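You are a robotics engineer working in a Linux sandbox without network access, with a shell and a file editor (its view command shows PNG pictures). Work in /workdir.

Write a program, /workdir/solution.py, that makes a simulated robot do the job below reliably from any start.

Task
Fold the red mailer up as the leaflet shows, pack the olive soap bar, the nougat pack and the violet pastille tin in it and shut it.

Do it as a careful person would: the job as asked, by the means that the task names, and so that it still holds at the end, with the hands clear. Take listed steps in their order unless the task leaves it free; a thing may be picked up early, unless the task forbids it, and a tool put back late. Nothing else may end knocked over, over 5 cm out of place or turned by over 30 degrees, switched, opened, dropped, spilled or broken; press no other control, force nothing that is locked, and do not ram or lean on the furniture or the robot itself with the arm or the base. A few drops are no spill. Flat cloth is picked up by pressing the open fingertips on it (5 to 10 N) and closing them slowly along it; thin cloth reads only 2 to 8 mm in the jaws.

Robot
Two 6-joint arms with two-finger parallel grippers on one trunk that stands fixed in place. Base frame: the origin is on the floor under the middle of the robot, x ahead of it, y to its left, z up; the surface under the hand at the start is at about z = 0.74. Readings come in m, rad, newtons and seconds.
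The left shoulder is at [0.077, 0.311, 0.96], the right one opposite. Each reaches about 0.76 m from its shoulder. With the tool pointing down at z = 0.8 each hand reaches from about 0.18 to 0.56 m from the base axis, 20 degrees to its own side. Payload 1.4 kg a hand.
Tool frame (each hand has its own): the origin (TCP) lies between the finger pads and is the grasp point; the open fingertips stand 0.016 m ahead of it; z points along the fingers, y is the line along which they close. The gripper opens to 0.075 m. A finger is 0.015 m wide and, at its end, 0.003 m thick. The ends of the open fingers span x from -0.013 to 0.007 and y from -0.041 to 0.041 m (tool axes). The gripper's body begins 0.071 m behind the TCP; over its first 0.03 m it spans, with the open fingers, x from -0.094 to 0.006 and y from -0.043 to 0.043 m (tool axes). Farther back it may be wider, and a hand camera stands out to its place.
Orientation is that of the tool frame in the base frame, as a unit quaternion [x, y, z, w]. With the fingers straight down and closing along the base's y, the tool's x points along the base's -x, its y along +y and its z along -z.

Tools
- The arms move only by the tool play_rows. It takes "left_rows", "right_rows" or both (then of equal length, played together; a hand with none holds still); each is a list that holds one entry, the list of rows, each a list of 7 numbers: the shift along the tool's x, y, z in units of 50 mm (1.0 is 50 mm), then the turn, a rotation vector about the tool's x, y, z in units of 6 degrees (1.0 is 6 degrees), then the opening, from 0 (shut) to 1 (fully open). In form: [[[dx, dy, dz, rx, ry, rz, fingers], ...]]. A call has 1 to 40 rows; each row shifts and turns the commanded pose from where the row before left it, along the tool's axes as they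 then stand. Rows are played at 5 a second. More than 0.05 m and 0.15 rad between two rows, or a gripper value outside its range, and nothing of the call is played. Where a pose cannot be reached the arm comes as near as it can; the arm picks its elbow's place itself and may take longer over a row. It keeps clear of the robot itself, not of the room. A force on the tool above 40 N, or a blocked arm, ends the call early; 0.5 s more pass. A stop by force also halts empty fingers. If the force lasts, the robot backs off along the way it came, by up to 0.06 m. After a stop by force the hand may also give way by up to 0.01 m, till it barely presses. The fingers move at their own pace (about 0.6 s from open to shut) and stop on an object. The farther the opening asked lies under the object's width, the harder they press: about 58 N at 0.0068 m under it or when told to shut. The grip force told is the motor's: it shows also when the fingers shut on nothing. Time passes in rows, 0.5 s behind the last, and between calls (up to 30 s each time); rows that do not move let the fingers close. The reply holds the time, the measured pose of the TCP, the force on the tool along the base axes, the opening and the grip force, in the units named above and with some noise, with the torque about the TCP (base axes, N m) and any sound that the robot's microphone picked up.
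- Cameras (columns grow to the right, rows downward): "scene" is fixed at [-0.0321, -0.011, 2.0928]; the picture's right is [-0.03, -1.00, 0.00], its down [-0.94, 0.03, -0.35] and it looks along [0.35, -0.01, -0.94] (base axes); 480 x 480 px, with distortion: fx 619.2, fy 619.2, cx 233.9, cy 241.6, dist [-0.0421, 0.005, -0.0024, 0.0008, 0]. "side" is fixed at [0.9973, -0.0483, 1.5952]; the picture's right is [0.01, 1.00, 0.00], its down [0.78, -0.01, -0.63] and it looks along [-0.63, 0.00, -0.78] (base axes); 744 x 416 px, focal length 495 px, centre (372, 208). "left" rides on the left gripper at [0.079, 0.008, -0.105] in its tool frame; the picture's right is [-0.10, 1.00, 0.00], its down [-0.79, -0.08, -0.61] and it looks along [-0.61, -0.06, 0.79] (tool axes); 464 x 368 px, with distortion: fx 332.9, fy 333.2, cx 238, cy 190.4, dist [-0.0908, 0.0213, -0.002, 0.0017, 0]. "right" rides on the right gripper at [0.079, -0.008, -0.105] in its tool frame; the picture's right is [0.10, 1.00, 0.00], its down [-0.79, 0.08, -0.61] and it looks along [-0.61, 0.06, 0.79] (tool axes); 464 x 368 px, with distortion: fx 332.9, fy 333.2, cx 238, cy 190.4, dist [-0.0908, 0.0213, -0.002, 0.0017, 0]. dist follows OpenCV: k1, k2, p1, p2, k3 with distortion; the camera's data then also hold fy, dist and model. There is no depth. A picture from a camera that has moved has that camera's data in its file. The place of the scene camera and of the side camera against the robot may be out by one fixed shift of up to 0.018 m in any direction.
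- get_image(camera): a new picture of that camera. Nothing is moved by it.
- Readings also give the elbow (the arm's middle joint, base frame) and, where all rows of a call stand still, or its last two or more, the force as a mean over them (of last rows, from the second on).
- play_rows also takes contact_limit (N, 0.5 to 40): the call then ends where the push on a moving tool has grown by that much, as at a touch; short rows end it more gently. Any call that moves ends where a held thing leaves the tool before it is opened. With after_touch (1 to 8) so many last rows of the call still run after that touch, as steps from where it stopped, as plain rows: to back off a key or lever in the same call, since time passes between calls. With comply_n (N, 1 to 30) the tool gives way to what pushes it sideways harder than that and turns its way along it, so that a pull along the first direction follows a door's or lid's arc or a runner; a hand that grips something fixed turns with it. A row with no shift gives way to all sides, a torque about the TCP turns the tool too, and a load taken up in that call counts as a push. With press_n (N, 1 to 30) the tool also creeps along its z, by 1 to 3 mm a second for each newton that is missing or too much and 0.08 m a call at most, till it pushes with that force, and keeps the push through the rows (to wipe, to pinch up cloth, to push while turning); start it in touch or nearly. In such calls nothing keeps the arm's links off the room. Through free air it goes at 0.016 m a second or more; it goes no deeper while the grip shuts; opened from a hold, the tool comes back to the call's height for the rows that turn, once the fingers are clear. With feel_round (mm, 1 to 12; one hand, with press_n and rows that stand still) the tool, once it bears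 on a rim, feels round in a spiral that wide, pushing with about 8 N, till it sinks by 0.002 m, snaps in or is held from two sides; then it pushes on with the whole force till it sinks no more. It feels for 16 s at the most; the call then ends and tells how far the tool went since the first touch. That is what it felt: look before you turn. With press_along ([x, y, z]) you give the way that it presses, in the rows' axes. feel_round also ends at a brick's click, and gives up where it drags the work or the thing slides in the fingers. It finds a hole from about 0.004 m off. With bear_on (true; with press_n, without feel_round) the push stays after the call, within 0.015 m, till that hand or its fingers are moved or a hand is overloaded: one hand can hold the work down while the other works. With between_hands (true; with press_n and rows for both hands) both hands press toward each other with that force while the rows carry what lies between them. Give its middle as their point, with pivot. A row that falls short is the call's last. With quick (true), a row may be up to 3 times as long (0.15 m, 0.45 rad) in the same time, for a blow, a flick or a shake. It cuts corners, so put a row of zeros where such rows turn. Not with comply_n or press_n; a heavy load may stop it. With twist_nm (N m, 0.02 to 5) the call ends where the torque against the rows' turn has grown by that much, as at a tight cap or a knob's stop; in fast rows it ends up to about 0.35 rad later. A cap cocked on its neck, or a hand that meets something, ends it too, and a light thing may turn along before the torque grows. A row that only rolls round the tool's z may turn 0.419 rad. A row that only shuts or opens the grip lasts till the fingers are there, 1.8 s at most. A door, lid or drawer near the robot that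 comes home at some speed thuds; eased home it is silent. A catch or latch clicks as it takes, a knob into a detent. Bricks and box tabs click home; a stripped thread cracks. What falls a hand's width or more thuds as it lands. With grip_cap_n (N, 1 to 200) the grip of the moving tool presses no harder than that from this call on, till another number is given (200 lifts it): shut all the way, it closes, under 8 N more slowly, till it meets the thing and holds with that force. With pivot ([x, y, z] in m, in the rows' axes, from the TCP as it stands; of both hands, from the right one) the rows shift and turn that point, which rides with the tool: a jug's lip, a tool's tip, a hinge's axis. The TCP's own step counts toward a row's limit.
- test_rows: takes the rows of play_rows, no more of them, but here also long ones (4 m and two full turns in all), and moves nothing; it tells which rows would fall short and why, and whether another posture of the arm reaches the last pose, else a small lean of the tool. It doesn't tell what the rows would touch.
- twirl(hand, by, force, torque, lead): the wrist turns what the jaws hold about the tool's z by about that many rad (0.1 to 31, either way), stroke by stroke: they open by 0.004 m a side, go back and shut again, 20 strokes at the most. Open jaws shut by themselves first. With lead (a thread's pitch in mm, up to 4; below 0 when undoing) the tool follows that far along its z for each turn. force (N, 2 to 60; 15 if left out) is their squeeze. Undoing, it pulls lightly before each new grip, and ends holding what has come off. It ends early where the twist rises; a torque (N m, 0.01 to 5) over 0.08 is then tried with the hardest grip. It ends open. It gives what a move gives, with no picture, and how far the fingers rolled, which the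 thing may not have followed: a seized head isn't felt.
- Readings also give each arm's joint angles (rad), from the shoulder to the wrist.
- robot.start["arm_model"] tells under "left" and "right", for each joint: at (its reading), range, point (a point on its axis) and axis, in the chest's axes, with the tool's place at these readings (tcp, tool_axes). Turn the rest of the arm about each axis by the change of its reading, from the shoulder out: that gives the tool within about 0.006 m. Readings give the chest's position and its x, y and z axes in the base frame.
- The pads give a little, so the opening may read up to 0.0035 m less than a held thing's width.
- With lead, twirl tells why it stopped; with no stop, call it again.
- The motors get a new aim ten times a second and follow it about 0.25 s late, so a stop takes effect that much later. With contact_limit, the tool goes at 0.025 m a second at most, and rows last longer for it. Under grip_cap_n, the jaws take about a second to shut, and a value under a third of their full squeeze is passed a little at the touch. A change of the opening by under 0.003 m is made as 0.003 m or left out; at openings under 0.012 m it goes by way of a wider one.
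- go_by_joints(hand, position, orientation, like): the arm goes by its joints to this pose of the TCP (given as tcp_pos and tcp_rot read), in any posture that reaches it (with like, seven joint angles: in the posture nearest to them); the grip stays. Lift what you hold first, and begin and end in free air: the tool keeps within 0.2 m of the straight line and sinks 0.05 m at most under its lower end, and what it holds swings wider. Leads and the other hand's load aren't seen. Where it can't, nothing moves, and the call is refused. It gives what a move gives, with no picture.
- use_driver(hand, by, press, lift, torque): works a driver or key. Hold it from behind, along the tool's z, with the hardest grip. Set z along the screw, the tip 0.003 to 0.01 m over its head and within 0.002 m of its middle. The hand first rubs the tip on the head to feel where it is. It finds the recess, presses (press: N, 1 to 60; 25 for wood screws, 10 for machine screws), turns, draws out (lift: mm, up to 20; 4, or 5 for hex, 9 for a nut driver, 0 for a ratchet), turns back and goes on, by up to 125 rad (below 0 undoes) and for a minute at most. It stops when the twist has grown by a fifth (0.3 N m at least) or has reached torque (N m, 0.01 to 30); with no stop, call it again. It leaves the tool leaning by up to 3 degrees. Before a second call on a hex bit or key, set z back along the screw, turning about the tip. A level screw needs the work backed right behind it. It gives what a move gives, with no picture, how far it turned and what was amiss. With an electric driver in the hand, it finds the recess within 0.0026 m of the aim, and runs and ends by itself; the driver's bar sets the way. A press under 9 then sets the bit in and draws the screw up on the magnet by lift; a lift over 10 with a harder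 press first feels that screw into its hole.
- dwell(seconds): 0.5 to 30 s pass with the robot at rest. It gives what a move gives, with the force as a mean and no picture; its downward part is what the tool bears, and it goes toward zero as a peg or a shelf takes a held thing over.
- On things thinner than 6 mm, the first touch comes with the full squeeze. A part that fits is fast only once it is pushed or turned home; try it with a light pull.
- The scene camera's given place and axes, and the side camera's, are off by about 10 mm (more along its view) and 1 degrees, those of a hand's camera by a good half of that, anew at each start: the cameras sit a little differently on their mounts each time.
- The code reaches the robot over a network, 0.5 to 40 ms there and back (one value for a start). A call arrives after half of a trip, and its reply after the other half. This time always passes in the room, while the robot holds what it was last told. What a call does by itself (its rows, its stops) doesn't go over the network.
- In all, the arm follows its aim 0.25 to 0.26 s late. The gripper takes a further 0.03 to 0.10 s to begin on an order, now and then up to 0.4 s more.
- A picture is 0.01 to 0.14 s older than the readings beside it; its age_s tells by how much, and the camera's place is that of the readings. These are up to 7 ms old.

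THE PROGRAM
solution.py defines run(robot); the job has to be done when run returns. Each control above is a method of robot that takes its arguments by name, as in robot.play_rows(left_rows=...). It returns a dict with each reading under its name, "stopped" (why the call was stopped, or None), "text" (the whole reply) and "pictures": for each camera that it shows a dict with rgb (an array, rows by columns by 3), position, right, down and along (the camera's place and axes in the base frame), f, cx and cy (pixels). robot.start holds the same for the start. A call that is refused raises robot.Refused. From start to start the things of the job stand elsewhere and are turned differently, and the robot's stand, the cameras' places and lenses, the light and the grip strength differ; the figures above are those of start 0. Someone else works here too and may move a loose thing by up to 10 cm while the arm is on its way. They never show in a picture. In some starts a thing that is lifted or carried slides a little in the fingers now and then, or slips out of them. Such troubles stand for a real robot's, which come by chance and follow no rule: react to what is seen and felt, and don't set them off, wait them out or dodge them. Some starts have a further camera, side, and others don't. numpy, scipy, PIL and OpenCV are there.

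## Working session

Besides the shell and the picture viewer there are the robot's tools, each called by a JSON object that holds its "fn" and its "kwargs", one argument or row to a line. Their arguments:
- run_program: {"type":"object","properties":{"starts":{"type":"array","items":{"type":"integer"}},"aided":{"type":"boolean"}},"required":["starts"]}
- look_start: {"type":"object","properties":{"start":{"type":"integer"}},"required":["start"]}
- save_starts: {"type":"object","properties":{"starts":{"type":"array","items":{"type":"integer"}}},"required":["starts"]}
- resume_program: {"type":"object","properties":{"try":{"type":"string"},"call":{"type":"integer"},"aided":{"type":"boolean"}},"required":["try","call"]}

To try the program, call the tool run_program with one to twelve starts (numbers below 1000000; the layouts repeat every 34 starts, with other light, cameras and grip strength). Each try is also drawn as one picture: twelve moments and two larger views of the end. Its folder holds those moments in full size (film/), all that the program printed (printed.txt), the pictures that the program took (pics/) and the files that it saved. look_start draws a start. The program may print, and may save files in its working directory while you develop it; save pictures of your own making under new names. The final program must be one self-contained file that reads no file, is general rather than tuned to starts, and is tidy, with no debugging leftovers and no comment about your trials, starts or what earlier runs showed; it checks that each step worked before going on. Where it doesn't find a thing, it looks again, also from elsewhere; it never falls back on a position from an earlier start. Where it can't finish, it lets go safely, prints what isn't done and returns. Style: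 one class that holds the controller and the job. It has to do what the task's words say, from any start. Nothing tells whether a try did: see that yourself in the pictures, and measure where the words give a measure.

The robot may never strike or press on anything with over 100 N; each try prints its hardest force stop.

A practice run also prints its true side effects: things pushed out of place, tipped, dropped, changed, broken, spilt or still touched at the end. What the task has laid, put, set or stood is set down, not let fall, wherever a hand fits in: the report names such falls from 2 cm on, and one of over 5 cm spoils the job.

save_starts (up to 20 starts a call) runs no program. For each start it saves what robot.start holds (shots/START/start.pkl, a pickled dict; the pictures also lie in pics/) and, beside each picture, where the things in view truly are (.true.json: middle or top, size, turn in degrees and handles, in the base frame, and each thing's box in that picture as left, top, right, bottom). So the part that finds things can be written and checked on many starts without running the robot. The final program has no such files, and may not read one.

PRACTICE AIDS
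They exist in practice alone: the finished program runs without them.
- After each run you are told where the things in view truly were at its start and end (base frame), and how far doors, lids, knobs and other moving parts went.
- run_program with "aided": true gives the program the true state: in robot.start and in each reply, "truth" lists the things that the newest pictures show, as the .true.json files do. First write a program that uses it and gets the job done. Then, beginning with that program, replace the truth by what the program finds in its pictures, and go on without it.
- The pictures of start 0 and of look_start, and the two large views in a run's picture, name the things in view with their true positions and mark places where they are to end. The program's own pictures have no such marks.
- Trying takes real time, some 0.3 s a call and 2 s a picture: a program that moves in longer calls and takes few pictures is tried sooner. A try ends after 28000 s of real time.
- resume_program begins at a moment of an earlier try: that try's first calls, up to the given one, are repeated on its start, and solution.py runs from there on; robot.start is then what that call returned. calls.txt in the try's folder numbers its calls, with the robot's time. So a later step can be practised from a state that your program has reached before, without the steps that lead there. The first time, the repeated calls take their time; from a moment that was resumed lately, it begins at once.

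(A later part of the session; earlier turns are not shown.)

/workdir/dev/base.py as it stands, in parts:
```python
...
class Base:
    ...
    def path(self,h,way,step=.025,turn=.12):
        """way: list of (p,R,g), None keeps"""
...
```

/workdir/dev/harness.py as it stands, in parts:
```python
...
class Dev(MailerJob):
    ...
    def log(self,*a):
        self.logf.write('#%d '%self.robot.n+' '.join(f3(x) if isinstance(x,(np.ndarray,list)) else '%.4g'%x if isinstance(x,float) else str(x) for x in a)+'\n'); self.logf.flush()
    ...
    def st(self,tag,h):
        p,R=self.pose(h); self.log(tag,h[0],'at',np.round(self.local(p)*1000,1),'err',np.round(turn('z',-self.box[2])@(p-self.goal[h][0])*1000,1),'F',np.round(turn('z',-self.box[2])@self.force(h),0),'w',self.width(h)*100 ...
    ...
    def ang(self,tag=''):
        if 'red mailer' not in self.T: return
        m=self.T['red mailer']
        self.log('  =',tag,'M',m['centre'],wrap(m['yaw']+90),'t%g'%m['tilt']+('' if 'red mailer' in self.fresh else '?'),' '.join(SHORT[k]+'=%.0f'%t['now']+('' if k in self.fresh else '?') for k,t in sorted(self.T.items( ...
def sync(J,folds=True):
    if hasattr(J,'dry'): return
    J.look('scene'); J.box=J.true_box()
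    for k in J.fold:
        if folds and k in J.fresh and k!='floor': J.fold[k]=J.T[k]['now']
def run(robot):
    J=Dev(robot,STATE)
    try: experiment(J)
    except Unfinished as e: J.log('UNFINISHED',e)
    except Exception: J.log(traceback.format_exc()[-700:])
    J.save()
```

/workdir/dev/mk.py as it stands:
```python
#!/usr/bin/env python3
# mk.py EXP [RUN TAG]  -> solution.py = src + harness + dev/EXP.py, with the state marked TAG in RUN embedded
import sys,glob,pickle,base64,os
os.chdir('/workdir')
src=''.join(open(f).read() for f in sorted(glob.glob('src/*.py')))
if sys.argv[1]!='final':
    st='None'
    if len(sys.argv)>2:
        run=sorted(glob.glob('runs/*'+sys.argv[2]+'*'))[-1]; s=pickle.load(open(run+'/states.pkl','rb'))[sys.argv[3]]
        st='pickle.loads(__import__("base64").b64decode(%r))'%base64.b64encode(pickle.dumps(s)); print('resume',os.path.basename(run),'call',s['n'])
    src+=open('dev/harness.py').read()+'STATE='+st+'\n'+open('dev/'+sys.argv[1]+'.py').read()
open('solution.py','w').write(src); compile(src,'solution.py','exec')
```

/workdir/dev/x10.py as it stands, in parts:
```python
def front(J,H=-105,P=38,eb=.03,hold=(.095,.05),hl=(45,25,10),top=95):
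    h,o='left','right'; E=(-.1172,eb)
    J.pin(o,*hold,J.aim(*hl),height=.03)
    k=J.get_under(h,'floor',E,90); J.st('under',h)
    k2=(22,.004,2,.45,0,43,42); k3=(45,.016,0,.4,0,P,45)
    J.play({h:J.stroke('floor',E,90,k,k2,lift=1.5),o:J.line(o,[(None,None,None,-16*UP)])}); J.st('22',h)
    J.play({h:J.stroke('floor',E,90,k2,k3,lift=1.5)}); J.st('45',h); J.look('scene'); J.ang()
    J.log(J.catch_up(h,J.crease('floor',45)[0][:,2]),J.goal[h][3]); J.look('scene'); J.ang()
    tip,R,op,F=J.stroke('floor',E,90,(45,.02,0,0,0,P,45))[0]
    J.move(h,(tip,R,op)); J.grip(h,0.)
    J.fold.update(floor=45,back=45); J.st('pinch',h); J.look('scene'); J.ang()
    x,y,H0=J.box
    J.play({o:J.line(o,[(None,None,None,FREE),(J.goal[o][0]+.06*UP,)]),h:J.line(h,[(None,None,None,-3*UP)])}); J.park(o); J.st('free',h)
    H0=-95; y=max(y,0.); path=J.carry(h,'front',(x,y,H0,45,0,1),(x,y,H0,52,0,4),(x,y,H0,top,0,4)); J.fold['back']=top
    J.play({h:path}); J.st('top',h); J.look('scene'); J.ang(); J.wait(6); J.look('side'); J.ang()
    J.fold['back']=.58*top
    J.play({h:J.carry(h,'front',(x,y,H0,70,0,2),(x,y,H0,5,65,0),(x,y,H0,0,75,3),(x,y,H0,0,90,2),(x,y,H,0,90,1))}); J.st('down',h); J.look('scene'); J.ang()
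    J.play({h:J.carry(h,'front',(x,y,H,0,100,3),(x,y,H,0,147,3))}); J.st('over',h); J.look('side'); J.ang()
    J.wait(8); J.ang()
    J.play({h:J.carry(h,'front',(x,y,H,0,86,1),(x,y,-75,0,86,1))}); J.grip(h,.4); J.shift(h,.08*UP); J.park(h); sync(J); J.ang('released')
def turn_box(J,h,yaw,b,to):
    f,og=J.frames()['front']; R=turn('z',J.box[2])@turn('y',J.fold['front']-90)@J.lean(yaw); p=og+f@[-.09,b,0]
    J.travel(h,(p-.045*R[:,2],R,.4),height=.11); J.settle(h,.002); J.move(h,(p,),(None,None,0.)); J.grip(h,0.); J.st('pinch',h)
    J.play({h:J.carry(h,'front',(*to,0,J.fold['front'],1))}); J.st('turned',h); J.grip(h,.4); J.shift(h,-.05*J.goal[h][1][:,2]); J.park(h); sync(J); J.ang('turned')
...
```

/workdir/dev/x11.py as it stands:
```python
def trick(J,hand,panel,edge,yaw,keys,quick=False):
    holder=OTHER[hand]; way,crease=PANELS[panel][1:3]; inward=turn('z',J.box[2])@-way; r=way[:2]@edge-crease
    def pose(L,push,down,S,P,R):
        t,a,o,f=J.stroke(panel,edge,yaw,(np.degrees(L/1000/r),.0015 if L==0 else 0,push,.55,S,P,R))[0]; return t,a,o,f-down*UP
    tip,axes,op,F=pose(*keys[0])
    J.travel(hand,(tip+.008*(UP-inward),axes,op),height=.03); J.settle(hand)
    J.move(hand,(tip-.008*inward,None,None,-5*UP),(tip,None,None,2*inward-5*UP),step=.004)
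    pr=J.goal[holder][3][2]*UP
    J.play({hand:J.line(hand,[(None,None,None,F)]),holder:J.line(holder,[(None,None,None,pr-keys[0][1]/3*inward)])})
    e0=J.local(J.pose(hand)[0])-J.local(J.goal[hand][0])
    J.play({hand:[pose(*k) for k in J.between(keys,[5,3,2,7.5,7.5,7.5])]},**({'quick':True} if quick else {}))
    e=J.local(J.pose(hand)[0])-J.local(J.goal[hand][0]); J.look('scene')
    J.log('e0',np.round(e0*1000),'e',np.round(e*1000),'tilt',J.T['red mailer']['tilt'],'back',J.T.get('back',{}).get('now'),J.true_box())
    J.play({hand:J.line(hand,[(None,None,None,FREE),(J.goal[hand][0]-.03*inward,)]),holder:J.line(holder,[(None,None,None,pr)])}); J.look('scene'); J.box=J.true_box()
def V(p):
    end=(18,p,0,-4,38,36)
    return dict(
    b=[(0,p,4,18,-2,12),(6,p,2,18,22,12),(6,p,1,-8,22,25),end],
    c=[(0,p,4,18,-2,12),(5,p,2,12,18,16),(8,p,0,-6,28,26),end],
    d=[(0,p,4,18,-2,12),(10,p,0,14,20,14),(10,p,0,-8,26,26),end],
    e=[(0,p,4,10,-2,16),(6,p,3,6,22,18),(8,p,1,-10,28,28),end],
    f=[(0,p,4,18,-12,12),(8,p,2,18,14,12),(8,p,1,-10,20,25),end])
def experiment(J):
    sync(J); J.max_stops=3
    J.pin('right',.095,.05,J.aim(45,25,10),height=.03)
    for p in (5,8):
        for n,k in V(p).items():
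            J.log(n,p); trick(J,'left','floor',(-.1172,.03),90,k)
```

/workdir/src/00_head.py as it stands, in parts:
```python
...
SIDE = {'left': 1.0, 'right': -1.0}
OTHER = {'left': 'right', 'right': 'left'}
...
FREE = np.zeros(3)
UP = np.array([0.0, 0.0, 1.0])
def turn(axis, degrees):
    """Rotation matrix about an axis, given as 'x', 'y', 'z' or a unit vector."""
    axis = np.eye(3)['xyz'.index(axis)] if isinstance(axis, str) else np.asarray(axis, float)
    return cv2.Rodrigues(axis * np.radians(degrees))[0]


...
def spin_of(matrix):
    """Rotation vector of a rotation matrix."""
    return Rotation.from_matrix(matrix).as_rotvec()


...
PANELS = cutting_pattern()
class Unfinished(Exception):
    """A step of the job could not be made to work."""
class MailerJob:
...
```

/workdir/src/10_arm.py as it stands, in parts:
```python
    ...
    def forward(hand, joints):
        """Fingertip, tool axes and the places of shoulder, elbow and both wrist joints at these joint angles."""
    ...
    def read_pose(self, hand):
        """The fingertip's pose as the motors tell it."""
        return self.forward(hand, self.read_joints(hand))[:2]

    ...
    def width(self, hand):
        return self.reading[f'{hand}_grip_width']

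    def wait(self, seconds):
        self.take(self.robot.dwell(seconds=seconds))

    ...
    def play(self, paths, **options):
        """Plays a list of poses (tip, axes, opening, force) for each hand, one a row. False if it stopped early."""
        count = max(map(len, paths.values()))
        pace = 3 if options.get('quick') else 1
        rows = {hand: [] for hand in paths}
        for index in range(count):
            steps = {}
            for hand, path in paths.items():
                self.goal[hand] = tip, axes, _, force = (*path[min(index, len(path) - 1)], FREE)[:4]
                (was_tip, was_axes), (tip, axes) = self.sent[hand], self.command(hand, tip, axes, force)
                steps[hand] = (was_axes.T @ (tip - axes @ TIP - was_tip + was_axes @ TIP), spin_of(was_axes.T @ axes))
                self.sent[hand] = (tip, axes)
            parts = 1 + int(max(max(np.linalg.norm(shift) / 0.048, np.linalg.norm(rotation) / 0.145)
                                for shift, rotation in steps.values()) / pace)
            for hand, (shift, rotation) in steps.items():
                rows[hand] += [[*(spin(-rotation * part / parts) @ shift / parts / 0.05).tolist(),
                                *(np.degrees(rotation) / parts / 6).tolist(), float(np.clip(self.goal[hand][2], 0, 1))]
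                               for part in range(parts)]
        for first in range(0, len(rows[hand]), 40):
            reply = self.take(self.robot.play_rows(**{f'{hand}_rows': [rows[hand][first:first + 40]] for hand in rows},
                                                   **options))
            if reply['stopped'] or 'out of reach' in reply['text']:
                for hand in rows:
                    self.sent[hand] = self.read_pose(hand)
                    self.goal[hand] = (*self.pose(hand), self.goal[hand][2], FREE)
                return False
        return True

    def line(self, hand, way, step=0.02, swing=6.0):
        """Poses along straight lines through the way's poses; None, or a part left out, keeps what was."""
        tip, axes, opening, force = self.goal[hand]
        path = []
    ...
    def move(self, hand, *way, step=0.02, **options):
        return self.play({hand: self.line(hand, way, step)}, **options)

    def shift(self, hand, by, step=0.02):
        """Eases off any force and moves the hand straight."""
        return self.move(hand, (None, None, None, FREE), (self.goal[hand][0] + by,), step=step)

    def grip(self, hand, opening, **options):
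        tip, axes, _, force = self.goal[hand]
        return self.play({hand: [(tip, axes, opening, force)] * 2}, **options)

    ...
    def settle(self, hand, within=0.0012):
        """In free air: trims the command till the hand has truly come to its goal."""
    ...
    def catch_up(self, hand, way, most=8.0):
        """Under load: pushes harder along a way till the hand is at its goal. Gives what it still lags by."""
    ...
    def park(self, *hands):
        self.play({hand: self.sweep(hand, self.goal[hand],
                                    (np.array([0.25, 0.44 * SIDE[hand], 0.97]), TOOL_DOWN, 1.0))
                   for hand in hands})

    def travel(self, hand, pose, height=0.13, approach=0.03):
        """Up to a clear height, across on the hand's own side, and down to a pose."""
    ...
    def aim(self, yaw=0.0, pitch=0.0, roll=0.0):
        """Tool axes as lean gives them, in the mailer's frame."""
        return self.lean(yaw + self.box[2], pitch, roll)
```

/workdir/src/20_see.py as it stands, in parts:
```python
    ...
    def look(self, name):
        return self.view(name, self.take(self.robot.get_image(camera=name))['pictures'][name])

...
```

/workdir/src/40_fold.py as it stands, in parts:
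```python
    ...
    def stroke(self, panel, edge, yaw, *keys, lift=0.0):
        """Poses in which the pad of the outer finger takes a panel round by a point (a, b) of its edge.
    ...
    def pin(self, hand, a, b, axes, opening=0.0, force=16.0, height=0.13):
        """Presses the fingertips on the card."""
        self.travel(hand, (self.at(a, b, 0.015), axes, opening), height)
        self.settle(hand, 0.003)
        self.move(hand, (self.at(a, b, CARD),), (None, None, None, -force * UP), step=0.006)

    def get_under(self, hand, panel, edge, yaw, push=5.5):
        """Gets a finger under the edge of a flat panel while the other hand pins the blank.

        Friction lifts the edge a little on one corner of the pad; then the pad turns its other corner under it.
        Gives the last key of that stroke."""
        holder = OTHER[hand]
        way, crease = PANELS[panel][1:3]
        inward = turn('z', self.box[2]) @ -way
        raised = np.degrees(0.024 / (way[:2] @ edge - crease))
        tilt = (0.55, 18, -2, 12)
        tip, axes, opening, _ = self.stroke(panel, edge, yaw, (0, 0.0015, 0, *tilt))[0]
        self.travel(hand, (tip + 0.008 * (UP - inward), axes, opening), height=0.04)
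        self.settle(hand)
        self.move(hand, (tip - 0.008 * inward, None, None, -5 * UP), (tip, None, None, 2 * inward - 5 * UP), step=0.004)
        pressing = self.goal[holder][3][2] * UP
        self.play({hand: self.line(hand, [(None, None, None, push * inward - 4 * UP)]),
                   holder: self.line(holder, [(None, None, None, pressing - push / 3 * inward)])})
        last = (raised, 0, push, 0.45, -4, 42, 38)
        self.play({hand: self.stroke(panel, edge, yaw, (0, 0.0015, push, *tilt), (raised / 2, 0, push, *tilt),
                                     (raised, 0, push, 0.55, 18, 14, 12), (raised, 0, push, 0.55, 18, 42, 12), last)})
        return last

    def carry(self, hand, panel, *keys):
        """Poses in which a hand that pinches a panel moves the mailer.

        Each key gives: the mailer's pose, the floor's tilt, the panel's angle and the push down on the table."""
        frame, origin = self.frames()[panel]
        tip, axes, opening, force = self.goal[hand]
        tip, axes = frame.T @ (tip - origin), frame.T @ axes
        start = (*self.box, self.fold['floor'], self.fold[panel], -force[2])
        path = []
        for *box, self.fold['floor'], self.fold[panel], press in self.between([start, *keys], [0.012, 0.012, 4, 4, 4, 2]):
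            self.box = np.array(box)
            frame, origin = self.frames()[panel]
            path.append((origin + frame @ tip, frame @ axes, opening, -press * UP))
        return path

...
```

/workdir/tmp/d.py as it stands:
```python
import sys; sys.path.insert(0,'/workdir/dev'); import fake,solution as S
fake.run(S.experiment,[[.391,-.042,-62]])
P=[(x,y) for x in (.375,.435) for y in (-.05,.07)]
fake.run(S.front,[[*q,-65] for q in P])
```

```bash
cd /workdir; dev/lg
```

```text
== runs/034_start6
#64 b 5
#69 e0 [2 1 1] e [-2 1 -4] tilt 2 back 2.3 [.391 -.042 -62]
#71 c 5
#78 STOP stopped in row 11 (left hand): the arm was blocked (hand on something outside); the commanded pose is now the []
#79 e0 [2 2 3] e [0 0 0] tilt 0 back -.2 [.394 -.042 -62]
#81 d 5
#88 e0 [22 8 5] e [32 -4 22] tilt 0 back -0 [.408 -.062 -65]
#90 e 5
#97 e0 [15 3 7] e [33 -6 26] tilt 0 back -0 [.411 -.068 -65]
#99 f 5
#100 STOP stopped in row 5 (left hand): the force on the tool passed its limit at 40 N (the readings are from after the []
#103 STOP stopped in row 4 (left hand): the force on the tool passed its limit at 46 N (the readings are from after the []
#104 e0 [-15 6 8] e [0 0 0] tilt 0 back -0 [.412 -.068 -65]
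#106 b 8
#113 e0 [44 9 14] e [51 -9 39] tilt 0 back -0 [.419 -.079 -66]
#115 c 8
#123 e0 [43 3 13] e [48 -10 40] tilt 0 back -0 [.426 -.091 -67]
#125 d 8
#131 e0 [40 3 9] e [48 -11 35] tilt 0 back -0 [.44 -.12 -68]
#133 e 8
#134 STOP stopped in row 5 (left hand): the force on the tool passed its limit at 40 N (the readings are from after the []
#134 UNFINISHED dev: stopped
```

```bash
cd /workdir; python3 - <<'E'
import pickle,numpy as np
np.set_printoptions(precision=3,suppress=True,linewidth=200)
for n,d in pickle.load(open('runs/034_start6/recs.pkl','rb')):
    if 66<=n<=82 and n not in(69,71,79,81):
        for h in d: print(n,h[0],d[h][0],np.degrees(d[h][1]-d[h][0]).round(1),d[h][2],d[h][3])
E
grep -n "blocked" -r runs/034_start6/*.txt | head -3 | cut -c1-600; ls runs/034_start6/film runs/034_start6/pics | head -40; sed -n 74,80p runs/034_start6/calls.txt
```

```text
66 l [0.577 0.689 1.897 0.331 1.408 0.726] [-0.6 -1.9  0.3  3.6 -0.1 -0.3] [1.8 2.  7.5] [ 0.23  0.1  -0.02]
66 r [0.421 0.875 1.827 0.316 1.712 0.713] [-0.2 -7.3 -2.6 -6.3 -0.7  0.3] [-2.4 -1.  22.4] [ 0.02 -0.15 -0.07]
67 l [0.585 0.676 1.87  0.278 1.384 0.738] [-0.4 -0.9  0.7  4.8  1.1 -0.6] [1.3 3.  2.9] [ 0.31  0.06 -0.04]
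67 r [0.435 0.875 1.828 0.318 1.685 0.718] [-0.6 -7.2 -2.9 -5.9  0.7  0.2] [-3.4 -3.7 21.2] [ 0.09 -0.27 -0.04]
68 l [ 0.908  0.423  2.563 -0.755  2.129  1.45 ] [-0.8  0.3  1.6  5.4  2.  -1.1] [-1.3  3.5  1.6] [ 0.22  0.15 -0.01]
68 r [0.435 0.875 1.828 0.318 1.685 0.718] [-0.6 -7.2 -2.9 -5.9  0.8  0.2] [-3.3 -4.  23.8] [ 0.05 -0.2  -0.02]
70 l [ 0.872  0.385  2.726 -0.782  2.15   1.415] [ 0.2  0.5  0.2 -0.2  0.3  0.4] [ 0.7 -1.4  0.3] [0.07 0.04 0.06]
70 r [0.421 0.875 1.827 0.316 1.712 0.713] [-0.  -7.2 -2.8 -5.8 -0.5  0.4] [-3.2 -3.  22.7] [ 0.1  -0.17 -0.01]
72 l [0.561 0.629 1.921 0.367 1.394 0.714] [-0.2 -0.2 -0.5  0.5  0.1 -0.3] [-0.3  0.3  0.2] [0.03 0.05 0.01]
72 r [0.421 0.875 1.827 0.316 1.712 0.713] [-0.  -7.2 -2.8 -5.8 -0.5  0.4] [-3.4 -1.3 23.3] [ 0.05 -0.19 -0.01]
73 l [0.568 0.625 1.931 0.361 1.394 0.721] [-0.2  0.  -0.5  0.5  0.  -0.3] [ 0.3 -0.2  0. ] [ 0.02  0.02 -0.02]
73 r [0.421 0.875 1.827 0.316 1.712 0.713] [-0.  -7.2 -2.8 -5.8 -0.5  0.4] [-3.  -2.4 24. ] [ 0.04 -0.16 -0.04]
74 l [0.568 0.624 1.924 0.368 1.394 0.72 ] [-0.2  0.1 -0.1  0.1  0.  -0.2] [ 1.1 -0.6 -1.4] [ 0.02  0.   -0.09]
74 r [0.421 0.875 1.827 0.316 1.712 0.713] [-0.  -7.2 -2.8 -5.8 -0.5  0.4] [-2.5 -0.6 22.2] [ 0.11 -0.2  -0.05]
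75 l [0.566 0.623 1.918 0.375 1.394 0.719] [-0.1  0.1  0.1 -0.1  0.  -0.2] [-3.2  2.6 -0.6] [-0.01 -0.07 -0.02]
75 r [0.421 0.875 1.827 0.316 1.712 0.713] [-0.  -7.2 -2.8 -5.8 -0.5  0.4] [-3.9 -1.2 22.8] [ 0.06 -0.2  -0.01]
76 l [0.582 0.683 1.893 0.339 1.409 0.731] [-0.5 -1.7  0.4  3.1  0.4 -0.2] [0.6 2.2 4.3] [ 0.17  0.05 -0.01]
76 r [0.421 0.875 1.827 0.316 1.712 0.713] [-0.  -7.2 -2.8 -5.8 -0.5  0.4] [-4.2 -1.9 23.6] [ 0.04 -0.23 -0.05]
77 l [0.59  0.671 1.867 0.287 1.385 0.743] [-0.7 -1.   1.   4.4  1.4 -0.6] [-7.1  6.   1.9] [ 0.    0.05 -0.01]
77 r [0.435 0.875 1.828 0.318 1.685 0.718] [-0.6 -7.2 -3.2 -5.5  0.8  0.3] [-2.4 -2.6 22.1] [ 0.06 -0.22  0.03]
78 l [ 0.914  0.411  2.557 -0.734  2.134  1.456] [-0.6  0.8  1.4  6.9  3.5 -0.8] [-0.2  0.1 -0.3] [ 0.11 -0.01  0.07]
78 r [0.435 0.875 1.828 0.318 1.685 0.718] [-0.8 -7.5 -3.5 -6.4  1.   0.5] [0.6 0.1 0.1] [ 0.04 -0.11 -0.03]
80 l [ 0.886  0.374  2.705 -0.694  2.183  1.425] [ 0.1 -0.   0.  -1.3 -0.5  0.3] [ 0.7 -3.  -2.9] [0.03 0.03 0.04]
80 r [0.421 0.875 1.827 0.316 1.712 0.713] [-0.4 -7.3 -3.5 -5.5  0.4  0.4] [-0.6  0.   0. ] [ 0.06 -0.05  0.01]
82 l [0.562 0.631 1.904 0.382 1.394 0.714] [ 0.3 -0.8 -0.3 -0.6 -1.1 -0. ] [ 4.  -0.9 -0.7] [-0.02  0.04 -0.09]
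82 r [0.421 0.875 1.827 0.316 1.712 0.713] [-0.4 -7.3 -3.5 -5.5  0.4  0.4] [0.1 0.9 1.3] [ 0.03 -0.05  0.04]
runs/034_start6/log.txt:4:#78    STOP stopped in row 11 (left hand): the arm was blocked (hand on something outside); the commanded pose is now the  []
runs/034_start6/film:
00_105s.png
01_105s.png
02_119s.png
03_130s.png
04_140s.png
05_142s.png
06_152s.png
07_158s.png
08_167s.png
09_179s.png
10_190s.png
11_193s.png

runs/034_start6/pics:
082_scene.json
082_scene.png
083_scene.json
083_scene.png
091_scene.json
091_scene.png
093_scene.json
093_scene.png
102_scene.json
102_scene.png
104_scene.json
104_scene.png
112_scene.json
112_scene.png
114_scene.json
114_scene.png
122_scene.json
122_scene.png
124_scene.json
124_scene.png
129_scene.json
129_scene.png
131_scene.json
131_scene.png
139_scene.json
74 123.6 s play_rows
75 124.3 s play_rows
76 125.7 s play_rows
77 126.4 s play_rows
78 129.7 s play_rows
79 129.7 s get_image
80 130.8 s play_rows
```

```bash
cd /workdir; python3 - <<'E'
import pickle,numpy as np,glob,re,sys,os
sys.path.insert(0,'.'); from solution import *
np.set_printoptions(precision=1,suppress=True,linewidth=200)
rows=[]
for d in sorted(glob.glob('runs/*')):
    if not os.path.exists(d+'/recs.pkl'): continue
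    B={int(m[0]):m[1] for m in re.findall(r'#(\d+) +STOP.*?\((\w+) hand\).*blocked',open(d+'/log.txt').read())}
    prev=None
    for n,r in pickle.load(open(d+'/recs.pkl','rb')):
        for h in r:
            if prev is not None and np.abs(prev[h][0]-r[h][0]).max()>1e-3:
                a,A,_=MailerJob.forward(h,r[h][0]); b,Bm,_=MailerJob.forward(h,r[h][1])
                rows.append((d[5:8],n,h[0],B.get(n)==h,(b-a)*1000,np.degrees(np.linalg.norm(spin_of(A.T@Bm))),np.degrees(r[h][1]-r[h][0]),np.degrees(np.abs(prev[h][0]-r[h][0]).max())))
        prev=r
for r in rows:
    if r[3] or (30<np.linalg.norm(r[4])<100 and r[7]>8 and r[0]>='029'): print(*r[:4],r[4],'%.0f'%r[5],r[6],'%.0f'%r[7])
E
```

```text
027 138 r True [57.2 34.6 83. ] 15 [-0.6 -8.8 -2.1 -3.2 -6.1  0.9] 10
029 37 r False [75.5  4.5 28.3] 15 [-1.4 -2.4 -2.8 -8.9  3.1 -1.3] 27
029 43 l False [-15.1 -18.   27.7] 6 [ 0.6 -4.2 -0.1  4.7 -5.6  1.5] 15
029 43 r False [72.   5.9 26.5] 14 [-1.3 -2.4 -2.5 -8.6  3.6 -1.3] 29
030 36 r False [52.9  3.7 22.4] 10 [-0.7 -1.9 -2.2 -6.   1.2 -0.7] 24
030 42 l False [ 19.4 -37.6  57.6] 9 [ 0.4 -6.6 -2.2  1.5 -5.4  1.7] 10
030 42 r True [117.8  24.6  44. ] 24 [ -0.7  -3.4  -4.4 -15.8  -0.2  -0.7] 19
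030 50 r False [58.8 13.3 26.3] 12 [-0.3 -2.3 -2.6 -6.7  2.4 -0.2] 16
030 58 l True [-30.3   8.8  21.7] 3 [ 1.6 -5.8  6.3  2.5  0.3  1.9] 16
030 58 r False [66.9  8.7 16.6] 9 [-1.4  1.6 -9.4 -0.8  2.6 -2.7] 22
031 36 r False [60.8  4.8 19.5] 12 [-0.9 -2.  -2.7 -6.7  1.3 -0.8] 34
031 44 r False [69.3  9.7 22.5] 13 [-1.  -2.3 -3.1 -7.7  0.3 -1.1] 30
031 52 r False [69.7  6.3 22.2] 14 [-0.7 -2.6 -2.5 -8.5  0.9 -0.6] 21
031 59 r False [71.7  7.3 23.8] 14 [-0.6 -2.4 -3.2 -8.1  0.4 -0.3] 10
031 68 l False [ -7.   24.5 -20.3] 6 [-0.5  0.3  1.3  3.8  2.3 -0.8] 68
031 100 l False [ -6.8  22.8 -22. ] 7 [-0.6  0.8  0.6  4.3  1.9 -0.8] 68
031 166 l False [ -8.3  27.8 -22.5] 7 [-0.6  0.1  1.5  4.6  2.6 -1.1] 66
031 213 l False [ -6.2  26.8 -24.4] 8 [-0.4  0.6  1.1  4.4  3.2 -1.2] 67
032 68 l False [ -6.2  24.2 -19. ] 7 [-0.3  0.3  1.2  3.9  2.3 -0.9] 62
032 73 l False [19.4 13.1 41.5] 36 [ -9.9 -33.8  46.8 -46.4 -25.4  -7.2] 87
034 68 l False [ -9.9  31.8 -26.2] 8 [-0.8  0.3  1.6  5.4  2.  -1.1] 59
034 78 l True [-10.9  38.1 -31.7] 10 [-0.6  0.8  1.4  6.9  3.5 -0.8] 58
034 101 l False [16.7  2.6 28.3] 6 [-0.3 -4.   1.1 -1.7  3.7 -1.1] 74
034 134 l False [-15.8  34.5  18.9] 45 [ 10.  -19.6  51.1 -61.8  33.7  24. ] 70
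```

```bash
cd /workdir; python3 - <<'E'
s=open('src/10_arm.py').read()
old=s[s.index("                for hand in rows:\n                    self.sent[hand] = self.read_pose(hand)"):s.index("        return True\n\n    def line")]
new="""                for hand in rows:
                    self.goal[hand] = (*self.pose(hand), self.goal[hand][2], FREE)
                # A stop sets both arms' command to where they are, so a hand that pressed has to press anew.
                for hand in SIDE if reply['stopped'] else rows:
                    self.sent[hand] = self.read_pose(hand)
                    if self.goal[hand][3].any():
                        self.play({hand: [self.goal[hand]]})
                return False
"""
s=s.replace(old,new)
open('src/10_arm.py','w').write(s)
s=open('dev/x11.py').read()
s=s.replace("height=.03); J.settle(hand)","height=.06); J.settle(hand)").replace("end=(18,p,0,-4,38,36)","end=(20,3,0,-4,36,36)").replace("for p in (5,8)","for p in (3.5,5.5)")
s=s.replace("J.goal[hand][0]-.03*inward","J.goal[hand][0]-.03*inward+.01*UP")
open('dev/x11.py','w').write(s)
E
python3 dev/mk.py x11 031 placed
```

```text
resume 031_start6 call 61
```

{"fn": "resume_program", "kwargs": {
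  "try": "031_start6",
  "call": 61,
  "aided": true
}}

```text
start 6: the program ran to its end; ended at 217 s after 91 calls; force stops 0; side effects: gift mailer back is still touched; picture: runs/035_start6/film.png
truly, at the start (base frame, m): red mailer middle [0.417, -0.08, 0.741], turned -90.0 degrees; olive soap bar middle [0.566, 0.16, 0.748], turned -23.0 degrees; red mailer inside top [0.421, -0.08, 0.743], turned -90.0 degrees; nougat pack middle [0.536, -0.344, 0.748], turned -64.0 degrees; violet pastille tin middle [0.382, 0.238, 0.748], turned -32.0 degrees; red mailer right front ear middle [0.333, -0.194, 0.741], turned to -0.0 degrees (shut 90.0, open 0.0); red mailer front wall middle [0.332, -0.08, 0.741], turned to 0.0 degrees (shut 90.0, open 0.0); red mailer left front ear middle [0.333, 0.034, 0.741], turned to -0.0 degrees (shut 90.0, open 0.0); red mailer right outer wall middle [0.417, -0.205, 0.741], turned to -0.0 degrees (shut 90.0, open 0.0); red mailer right wall top middle [0.417, -0.24, 0.741], turned to 0.0 degrees (shut 90.0, open 0.0); red mailer left wall top middle [0.417, 0.08, 0.741], turned to 0.0 degrees (shut 90.0, open 0.0); red mailer left inner wall middle [0.417, 0.114, 0.741], turned to 0.0 degrees (shut 90.0, open 0.0); red mailer left outer wall middle [0.417, 0.045, 0.741], turned to -0.0 degrees (shut 90.0, open 0.0); red mailer right inner wall middle [0.417, -0.274, 0.741], turned to 0.0 degrees (shut 90.0, open 0.0); red mailer right back ear middle [0.501, -0.194, 0.741], turned to 0.0 degrees (shut 90.0, open 0.0); red mailer back wall middle [0.503, -0.08, 0.741], turned to -0.0 degrees (shut 90.0, open 0.0)
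truly, at the end (base frame, m): red mailer middle [0.393, -0.044, 0.742], turned -152.0 degrees; olive soap bar middle [0.578, 0.157, 0.748], turned -7.0 degrees; red mailer inside top [0.395, -0.048, 0.743], turned -152.0 degrees; nougat pack middle [0.536, -0.344, 0.748], turned -64.0 degrees; violet pastille tin middle [0.382, 0.238, 0.748], turned -32.0 degrees; red mailer back wall middle [0.434, -0.119, 0.741], turned to -0.0 degrees (shut 90.0, open 0.0); red mailer front wall middle [0.352, 0.031, 0.742], turned to 1.2 degrees (shut 90.0, open 0.0); red mailer left back ear middle [0.533, -0.064, 0.742], turned to 0.1 degrees (shut 90.0, open 0.0); red mailer lid middle [0.473, -0.193, 0.742], turned to 0.0 degrees (shut 90.0, open 0.0); red mailer left lid wing middle [0.566, -0.143, 0.742], turned to 0.1 degrees (shut 90.0, open 0.0); red mailer left front ear middle [0.453, 0.084, 0.742], turned to 0.0 degrees (shut 90.0, open 0.0); red mailer left outer wall middle [0.503, 0.015, 0.742], turned to 0.6 degrees (shut 90.0, open 0.0); red mailer right front ear middle [0.253, -0.024, 0.742], turned to 0.0 degrees (shut 90.0, open 0.0); red mailer left wall top middle [0.534, 0.032, 0.742], turned to 0.1 degrees (shut 90.0, open 0.0); red mailer right back ear middle [0.333, -0.172, 0.742], turned to 0.0 degrees (shut 90.0, open 0.0); red mailer tuck flap middle [0.512, -0.264, 0.742], turned to 0.0 degrees (shut 90.0, open 0.0)
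truly, parts that move: red mailer right front ear turns from 90 (shut) to 0 (open) degrees: -0 at the start, -0 to -0 on the way, 0 at the end; red mailer front wall turns from 90 (shut) to 0 (open) degrees: 0 at the start, -0.1 to 1.6 on the way, 1.2 at the end; red mailer left front ear turns from 90 (shut) to 0 (open) degrees: -0 at the start, -0 to -0 on the way, 0 at the end; red mailer right outer wall turns from 90 (shut) to 0 (open) degrees: -0 at the start, -0 to -0 on the way, -0 at the end; red mailer right wall top turns from 90 (shut) to 0 (open) degrees: 0 at the start, 0 to 0 on the way, 0 at the end; red mailer left wall top turns from 90 (shut) to 0 (open) degrees: 0 at the start, 0 to 0.1 on the way, 0.1 at the end; red mailer left inner wall turns from 90 (shut) to 0 (open) degrees: 0 at the start, 0 to 0.1 on the way, 0.1 at the end; red mailer left outer wall turns from 90 (shut) to 0 (open) degrees: -0 at the start, -0 to 0.8 on the way, 0.6 at the end
```

```bash
cd /workdir; dev/lg
```

```text
== runs/035_start6
#65 b 3.5
#71 e0 [-11 -2 0] e [-5 -2 -6] tilt 2 back 1.5 [.391 -.042 -62]
#73 c 3.5
#81 e0 [-10 -2 0] e [-5 -2 -7] tilt 1 back 1.1 [.391 -.042 -62]
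#83 d 3.5
#89 e0 [-11 -2 -0] e [17 -2 9] tilt 0 back 0 [.391 -.042 -62]
#91 e 3.5
#96 e0 [-11 -0 0] e [-5 -2 -8] tilt 1 back .9 [.391 -.042 -62]
#98 f 3.5
#104 e0 [-9 0 -0] e [-4 -1 -3] tilt 3 back 3 [.391 -.042 -62]
#106 b 5.5
#113 e0 [2 1 2] e [-2 -0 -3] tilt 4 back 3.9 [.392 -.043 -62]
#115 c 5.5
#122 e0 [3 1 2] e [-1 0 0] tilt 5 back 4.5 [.392 -.043 -62]
#124 d 5.5
#132 e0 [2 2 1] e [-2 1 -1] tilt 5 back 4.7 [.392 -.043 -62]
#134 e 5.5
#140 e0 [2 0 1] e [-3 -1 -5] tilt 3 back 2.9 [.392 -.044 -62]
#142 f 5.5
#150 e0 [2 3 1] e [-3 2 2] tilt 5 back 5 [.393 -.044 -62]
```

```bash
cd /workdir
python3 - <<'E'
s=open('src/40_fold.py').read()
a=s.index("    def get_under("); b=s.index("    def carry(")
s=s[:a]+'''    def get_under(self, hand, panel, edge, yaw, push=5.5):
        """Gets a finger under the edge of a flat panel while the other hand pins the blank.

        The fingertip rocks on the table: one corner lifts the edge by friction, then the other turns in under it.
        Gives the last key of that stroke."""
        holder = OTHER[hand]
        way, crease = PANELS[panel][1:3]
        inward = turn('z', self.box[2]) @ -way
        per_mm = np.degrees(0.001 / (way[:2] @ edge - crease))
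        keys = [(0, 0.0015, push, 0.55, 18, -12, 12), (8 * per_mm, 0, push, 0.55, 18, 14, 12),
                (8 * per_mm, 0, push, 0.55, -10, 20, 25), (20 * per_mm, 0, 3, 0.5, -4, 36, 36)]
        tip, axes, opening, _ = self.stroke(panel, edge, yaw, keys[0])[0]
        self.travel(hand, (tip + 0.008 * (UP - inward), axes, opening), height=0.06)
        self.settle(hand)
        self.move(hand, (tip - 0.008 * inward, None, None, -5 * UP), (tip, None, None, 2 * inward - 5 * UP), step=0.004)
        pressing = self.goal[holder][3][2] * UP
        self.play({hand: self.line(hand, [(None, None, None, push * inward - 4 * UP)]),
                   holder: self.line(holder, [(None, None, None, pressing - push / 3 * inward)])})
        if (tip - self.pose(hand)[0]) @ inward > 0.004:
            self.move(hand, (None, None, None, (push + 2) * inward - 3 * UP))
        path = self.stroke(panel, edge, yaw, *keys)
        downs = np.interp(np.arange(len(path)), [-1, 3, 7, len(path) - 1], [4, 2, 1, 0])
        self.play({hand: [(*pose[:3], pose[3] - down * UP) for pose, down in zip(path, downs)]})
        return keys[-1]

'''+s[b:]
open('src/40_fold.py','w').write(s)
s=open('dev/x10.py').read()
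s=s.replace("k2=(22,.004,2,.45,0,43,42); k3=(45,.016,0,.4,0,P,45)","k2=(22,.005,2,.45,0,P,42); k3=(45,.016,0,.4,0,P,45)")
s=s.replace("J.fold.update(floor=45,back=45); J.st('pinch',h); J.look('scene'); J.ang()","J.fold.update(floor=45,back=45); J.st('pinch',h); J.look('scene'); J.ang()\n    if J.width(h)<.001: raise Unfinished('no pinch')")
open('dev/x10.py','w').write(s)
E
python3 dev/mk.py x10 031 placed
```

```text
resume 031_start6 call 61
```

{"fn": "resume_program", "kwargs": {
  "try": "031_start6",
  "call": 61,
  "aided": true
}}

```text
start 6: the program ran to its end; ended at 237 s after 65 calls; force stops 0; side effects: none; picture: runs/036_start6/film.png
truly, at the start (base frame, m): red mailer middle [0.417, -0.08, 0.741], turned -90.0 degrees; olive soap bar middle [0.566, 0.16, 0.748], turned -23.0 degrees; red mailer inside top [0.421, -0.08, 0.743], turned -90.0 degrees; nougat pack middle [0.536, -0.344, 0.748], turned -64.0 degrees; violet pastille tin middle [0.382, 0.238, 0.748], turned -32.0 degrees; red mailer right front ear middle [0.333, -0.194, 0.741], turned to -0.0 degrees (shut 90.0, open 0.0); red mailer front wall middle [0.332, -0.08, 0.741], turned to 0.0 degrees (shut 90.0, open 0.0); red mailer left front ear middle [0.333, 0.034, 0.741], turned to -0.0 degrees (shut 90.0, open 0.0); red mailer right outer wall middle [0.417, -0.205, 0.741], turned to -0.0 degrees (shut 90.0, open 0.0); red mailer right wall top middle [0.417, -0.24, 0.741], turned to 0.0 degrees (shut 90.0, open 0.0); red mailer left wall top middle [0.417, 0.08, 0.741], turned to 0.0 degrees (shut 90.0, open 0.0); red mailer left inner wall middle [0.417, 0.114, 0.741], turned to 0.0 degrees (shut 90.0, open 0.0); red mailer left outer wall middle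 [0.417, 0.045, 0.741], turned to -0.0 degrees (shut 90.0, open 0.0); red mailer right inner wall middle [0.417, -0.274, 0.741], turned to 0.0 degrees (shut 90.0, open 0.0); red mailer right back ear middle [0.501, -0.194, 0.741], turned to 0.0 degrees (shut 90.0, open 0.0); red mailer back wall middle [0.503, -0.08, 0.741], turned to -0.0 degrees (shut 90.0, open 0.0)
truly, at the end (base frame, m): red mailer middle [0.4, -0.057, 0.762], turned -110.0 degrees; olive soap bar middle [0.577, 0.166, 0.748], turned -15.0 degrees; red mailer inside top [0.404, -0.059, 0.761], turned -110.0 degrees; nougat pack middle [0.536, -0.344, 0.748], turned -64.0 degrees; violet pastille tin middle [0.382, 0.238, 0.748], turned -32.0 degrees; small tower leg middle [0.299, -0.414, 0.766], turned -90.0 degrees; small tower leg middle [0.305, -0.483, 0.766], turned 90.0 degrees; tower arch middle [0.368, -0.435, 0.762], turned -90.0 degrees; small tower leg middle [0.299, -0.546, 0.766], turned 0.0 degrees; tower arch middle [0.368, -0.52, 0.762], turned -90.0 degrees; tower arch middle [0.42, -0.435, 0.762], turned -90.0 degrees; small tower leg middle [0.299, -0.603, 0.766], turned -90.0 degrees; tower arch middle [0.42, -0.52, 0.762], turned -90.0 degrees; red mailer right inner wall middle [0.332, -0.239, 0.762], turned to 0.3 degrees (shut 90.0, open 0.0); large tower leg middle [0.497, -0.431, 0.773], turned 180.0 degrees; narrow tower shaft middle [0.34, -0.66, 0.761], turned -90.0 degrees
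truly, parts that move: red mailer right front ear turns from 90 (shut) to 0 (open) degrees: -0 at the start, -9.8 to -0 on the way, -1.3 at the end; red mailer front wall turns from 90 (shut) to 0 (open) degrees: 0 at the start, -0.8 to 141.2 on the way, 72.6 at the end; red mailer left front ear turns from 90 (shut) to 0 (open) degrees: -0 at the start, -9.8 to -0 on the way, -1.3 at the end; red mailer right outer wall turns from 90 (shut) to 0 (open) degrees: -0 at the start, -2.8 to 0.9 on the way, 0 at the end; red mailer right wall top turns from 90 (shut) to 0 (open) degrees: 0 at the start, -1.5 to 0.5 on the way, 0.4 at the end; red mailer left wall top turns from 90 (shut) to 0 (open) degrees: 0 at the start, -0.5 to 0.2 on the way, 0 at the end; red mailer left inner wall turns from 90 (shut) to 0 (open) degrees: 0 at the start, -0.6 to 0.1 on the way, -0 at the end; red mailer left outer wall turns from 90 (shut) to 0 (open) degrees: -0 at the start, -0 to 1.5 on the way, -0 at the end
```

```bash
cd /workdir; dev/lg
```

```text
== runs/036_start6
#72 under l at [-99.6 22.5 25.4] err [-2.7 -.7 -2.3] F [-2 1 3] w 39
#73 22 l at [-93.4 21.9 58.2] err [-8.6 -.3 -10.5] F [-2 1 -1] w 33.5
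#74 45 l at [-42.6 23.7 114.6] err [-1.8 1.6 -2.9] F [-3 1 -3] w 30.7
#75 = M [.397 -.054 .778] -61 t42 back=41 front=5 LO=1
#77 -.002334 [.4798 -.9024 1.022]
#78 = M [.398 -.056 .78] -61 t44 back=44 front=4 LO=1
#80 pinch l at [-48.8 24.7 108.6] err [-.2 2.6 4.5] F [-5 -2 4] w 2.5
#81 = M [.399 -.057 .781] -61 t46 back=46 LO=1
#83 free l at [-60.8 21.4 91.8] err [-12.2 -.7 -12.2] F [-2 -0 4] w 2.5
#84 top l at [62.2 23.7 136.4] err [-4.4 1.6 -9.6] F [-5 -1 2] w 2.5
#85 = M [.385 -.089 .794] -94 t55 back=49 front=39 LBE=1 RO=-3 RT=-2
#87 = M [.385 -.089 .794] -94 t55 back=49 front=39 LBE=1 RO=-3 RT=-2?
#88 down l at [-47.9 23.7 41.9] err [6.1 1.6 3.3] F [-0 -3 3] w 2.5
#89 = M [.389 -.011 .742] -104 t0 back=22 front=86 LBE=1
#90 over l at [-12.6 23.9 30.9] err [10.3 1.8 9.2] F [-1 -2 7] w 2.5
#91 = M [.39 -.009 .744] -105 t3 back=22 front=140 LBE=1 LFE=-5 RFE=-5
#92 = M [.39 -.009 .743] -105 t2 back=22 front=141 LBE=1 LFE=-10 RFE=-10
#97 = released M [.392 .003 .76] -72 t19 back=20? front=79? LBE=1? LFE=-1? RFE=-1?
#97 MARK front
#103 pinch r at [-56.8 -46.9 36.2] err [-.3 -1.9 -1.2] F [-0 -0 1] w 5.5
#104 turned r at [-55.5 -44.7 36.3] err [1 .3 -1.1] F [-1 2 2] w 5
#108 = turned M [.4 -.058 .762] -20 t21 back=20? front=72? LBE=1? LFE=-1? LO=1? RFE=-1?
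#108 MARK turned
#114 at r at [143 -170.2 101.9] err [-1.2 -.2 -1.5] F [-3 1 0] w 0
#115 lid0 r at [153.2 -110.9 93.4] err [.2 -.9 -2.2] F [4 -1 -1] w 0
#116 = M [.396 -.056 .741] -20 t0 back=21 front=73? LBE=1 LFE=-1 LW=1 RFE=-1?
#117 lid1 r at [57.9 -69.9 132.3] err [-2.7 .1 -5.2] F [7 1 -3] w 0
#118 = M [.396 -.056 .741] -20 t0 back=21 front=73? LBE=1 LFE=-1 LW=1? RFE=-1?
#119 lid2 r at [-54.4 -60.9 66.2] err [-1.9 -.9 -2.8] F [4 1 -2] w 0
#120 = M [.396 -.056 .741] -20 t0 back=21? front=73 LBE=1 LFE=-1 LW=1? RFE=-1
#126 = back M [.4 -.057 .762] -20 t21 back=21? front=73? LBE=1? LFE=-1? LW=1? RFE=-1
#126 MARK back
```

```bash
cd /workdir; python3 - <<'E'
s=open('dev/x10.py').read()
a=s.index("def front("); b=s.index("def turn_box")
s='''def front(J,H=-105,P=38,eb=.03,hold=(.097,.0),hl=(90,22,28),top=98):
    h,o='left','right'; E=(-.1172,eb)
    J.pin(o,*hold,J.aim(*hl),height=.08)
    k=J.get_under(h,'floor',E,90); J.st('under',h)
    k2=(22,.006,2,.45,0,P,42); k3=(45,.018,0,.45,0,P,45); k4=(top,.02,0,.45,0,P,15); k5=(64,.02,0,.3,0,P,26)
    J.play({h:J.stroke('floor',E,90,k,k2,k3,k4,lift=1.5),o:J.line(o,[(None,None,None,-16*UP)])}); J.fold.update(floor=top,back=top); J.st('top',h); J.look('scene'); J.ang()
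    J.log(J.catch_up(h,J.crease('floor',top)[0][:,2]),J.goal[h][3]); J.wait(7); J.look('side'); J.ang()
    J.play({h:J.stroke('floor',E,90,k4,k5)}); J.grip(h,0.)
    J.fold.update(floor=64,back=64); J.st('pinch',h); J.look('scene'); J.ang()
    if J.width(h)<.001: raise Unfinished('no pinch')
    x,y,H0=J.box
    J.shift(o,-.07*J.goal[o][1][:,2]+.02*UP); J.park(o); J.st('free',h); J.fold['back']=.58*top; y=max(y,-.02)
    J.play({h:J.carry(h,'front',(x,y,H0,5,59,0),(x,y,H0,0,70,3),(x,y,H0,0,90,2),(x,y,H,0,90,1))}); J.st('down',h); J.look('scene'); J.ang()
    J.play({h:J.carry(h,'front',(x,y,H,0,100,3),(x,y,H,0,150,3))}); J.st('over',h); J.look('side'); J.ang()
    J.wait(8); J.ang()
    J.play({h:J.carry(h,'front',(x,y,H,0,86,1),(x,y,-75,0,86,1))}); J.grip(h,.4); J.shift(h,.08*UP); J.park(h); sync(J); J.ang('released')
'''+s[b:]
open('dev/x10.py','w').write(s)
E
python3 dev/mk.py x10 031 placed; python3 tmp/d.py
```

```text
resume 031_start6 call 61
[0.391, -0.042, -62] top: arms=2(wrist/knuck) | over: table_l=1 card_l=0(lid) | released: card_l=1(lid) | back: card_l=8(LW)
[0.375, -0.05, -65] top: arms=1(wrist/knuck) | over: table_l=1 card_l=0(lid) | released: card_l=1(lid)
[0.375, 0.07, -65] top: arms=20(cam/knuck) | over: table_l=1 card_l=0(lid) | released: card_l=1(lid)
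[0.435, -0.05, -65] top: room_l=-28(far) arms=9(wrist/knuck) | over: table_l=1 card_l=0(lid) | released: card_l=1(lid)
[0.435, 0.07, -65] top: arms=21(cam/knuck) | over: table_l=1 card_l=0(lid) | released: card_l=1(lid)
```

```bash
cd /workdir; sed -i 's/hl=(90,22,28),top=98)/hl=(90,22,28),top=98,r4=15)/; s/k4=(top,.02,0,.45,0,P,15)/k4=(top,.02,0,.45,0,P,r4)/' dev/x10.py; python3 dev/mk.py x10 031 placed; cat > tmp/d.py <<'E'
import sys; sys.path.insert(0,'/workdir/dev'); import fake,solution as S
class Done(Exception): pass
P=[(.375,-.05),(.435,-.03),(.41,.07)]
def f(J,**k):
    st=J.st
    def s2(tag='',*a):
        st(tag,*a)
        if tag=='top': raise Done
    J.st=s2
    try: S.front(J,**k)
    except Done: pass
    J.st=st
for k in [dict(hl=(90,22,40),r4=25),dict(hl=(90,10,40),r4=25,hold=(.097,.04)),dict(hl=(90,25,40),r4=25,hold=(.097,-.04)),dict(hl=(100,20,35),r4=25,top=92),dict(hl=(90,5,35),r4=25,top=92,hold=(.097,.06))]:
    print(k); fake.run(lambda J:f(J,**k),[[*q,-65] for q in P])
E
python3 tmp/d.py
```

```text
resume 031_start6 call 61
{'hl': (90, 22, 40), 'r4': 25}
[0.375, -0.05, -65] ok
[0.435, -0.03, -65] ok
[0.41, 0.07, -65] ok
{'hl': (90, 10, 40), 'r4': 25, 'hold': (0.097, 0.04)}
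[0.375, -0.05, -65] top: arms=21(fing/knuck)
[0.435, -0.03, -65] top: arms=22(fing/knuck)
[0.41, 0.07, -65] top: arms=20(fing/knuck)
{'hl': (90, 25, 40), 'r4': 25, 'hold': (0.097, -0.04)}
[0.375, -0.05, -65] ok
[0.435, -0.03, -65] ok
[0.41, 0.07, -65] ok
{'hl': (100, 20, 35), 'r4': 25, 'top': 92}
[0.375, -0.05, -65] ok
[0.435, -0.03, -65] ok
[0.41, 0.07, -65] ok
{'hl': (90, 5, 35), 'r4': 25, 'top': 92, 'hold': (0.097, 0.06)}
[0.375, -0.05, -65] ok
[0.435, -0.03, -65] under: room_r=-46(far) | top: room_r=-42(far)
[0.41, 0.07, -65] under: room_r=-44(far) | top: room_r=-40(far)
```

```bash
cd /workdir; sed -i 's/hl=(90,22,28),top=98,r4=15)/hl=(90,22,40),top=95,r4=25)/; s/(x,y,H,0,150,3)/(x,y,H,0,147,4)/' dev/x10.py; python3 dev/mk.py x10 031 placed
```

```text
resume 031_start6 call 61
```

{"fn": "resume_program", "kwargs": {
  "try": "031_start6",
  "call": 61,
  "aided": true
}}

```text
start 6: the program ran to its end; ended at 192 s after 36 calls; force stops 1, the hardest at 42 N; side effects: gift mailer front is still touched; gift mailer left side is still touched; picture: runs/037_start6/film.png
truly, at the start (base frame, m): red mailer middle [0.417, -0.08, 0.741], turned -90.0 degrees; olive soap bar middle [0.566, 0.16, 0.748], turned -23.0 degrees; red mailer inside top [0.421, -0.08, 0.743], turned -90.0 degrees; nougat pack middle [0.536, -0.344, 0.748], turned -64.0 degrees; violet pastille tin middle [0.382, 0.238, 0.748], turned -32.0 degrees; red mailer right front ear middle [0.333, -0.194, 0.741], turned to -0.0 degrees (shut 90.0, open 0.0); red mailer front wall middle [0.332, -0.08, 0.741], turned to 0.0 degrees (shut 90.0, open 0.0); red mailer left front ear middle [0.333, 0.034, 0.741], turned to -0.0 degrees (shut 90.0, open 0.0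); red mailer right outer wall middle [0.417, -0.205, 0.741], turned to -0.0 degrees (shut 90.0, open 0.0); red mailer right wall top middle [0.417, -0.24, 0.741], turned to 0.0 degrees (shut 90.0, open 0.0); red mailer left wall top middle [0.417, 0.08, 0.741], turned to 0.0 degrees (shut 90.0, open 0.0); red mailer left inner wall middle [0.417, 0.114, 0.741], turned to 0.0 degrees (shut 90.0, open 0.0); red mailer left outer wall middle [0.417, 0.045, 0.741], turned to -0.0 degrees (shut 90.0, open 0.0); red mailer right inner wall middle [0.417, -0.274, 0.741], turned to 0.0 degrees (shut 90.0, open 0.0); red mailer right back ear middle [0.501, -0.194, 0.741], turned to 0.0 degrees (shut 90.0, open 0.0); red mailer back wall middle [0.503, -0.08, 0.741], turned to -0.0 degrees (shut 90.0, open 0.0)
truly, at the end (base frame, m): red mailer middle [0.394, -0.036, 0.742], turned -163.0 degrees; olive soap bar middle [0.578, 0.157, 0.748], turned -7.0 degrees; red mailer inside top [0.395, -0.04, 0.743], turned -163.0 degrees; nougat pack middle [0.536, -0.344, 0.748], turned -64.0 degrees; violet pastille tin middle [0.382, 0.238, 0.748], turned -32.0 degrees; red mailer left front ear middle [0.483, 0.061, 0.769], turned to -1.2 degrees (shut 90.0, open 0.0); red mailer left outer wall middle [0.513, 0.001, 0.741], turned to -0.0 degrees (shut 90.0, open 0.0); red mailer left wall top middle [0.546, 0.012, 0.742], turned to 0.1 degrees (shut 90.0, open 0.0); red mailer left inner wall middle [0.579, 0.022, 0.742], turned to 0.0 degrees (shut 90.0, open 0.0); red mailer front wall middle [0.374, 0.027, 0.77], turned to 66.9 degrees (shut 90.0, open 0.0); red mailer left back ear middle [0.525, -0.074, 0.762], turned to 0.5 degrees (shut 90.0, open 0.0); red mailer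 back wall middle [0.416, -0.109, 0.763], turned to 43.6 degrees (shut 90.0, open 0.0); red mailer left lid wing middle [0.535, -0.137, 0.821], turned to 1.0 degrees (shut 90.0, open 0.0); red mailer right front ear middle [0.265, -0.006, 0.769], turned to -1.2 degrees (shut 90.0, open 0.0); red mailer lid middle [0.435, -0.168, 0.82], turned to -1.3 degrees (shut 90.0, open 0.0); small tower leg middle [0.299, -0.414, 0.766], turned -90.0 degrees
truly, parts that move: red mailer right front ear turns from 90 (shut) to 0 (open) degrees: -0 at the start, -13 to -0 on the way, -1.2 at the end; red mailer front wall turns from 90 (shut) to 0 (open) degrees: 0 at the start, -6.9 to 142.7 on the way, 66.9 at the end; red mailer left front ear turns from 90 (shut) to 0 (open) degrees: -0 at the start, -13 to -0 on the way, -1.2 at the end; red mailer right outer wall turns from 90 (shut) to 0 (open) degrees: -0 at the start, -0 to 2.5 on the way, 0.3 at the end; red mailer right wall top turns from 90 (shut) to 0 (open) degrees: 0 at the start, 0 to 0 on the way, -0 at the end; red mailer left wall top turns from 90 (shut) to 0 (open) degrees: 0 at the start, 0 to 0.1 on the way, 0.1 at the end; red mailer left inner wall turns from 90 (shut) to 0 (open) degrees: 0 at the start, 0 to 0.1 on the way, 0 at the end; red mailer left outer wall turns from 90 (shut) to 0 (open) degrees: -0 at the start, -0 to 0.6 on the way, -0 at the end
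```

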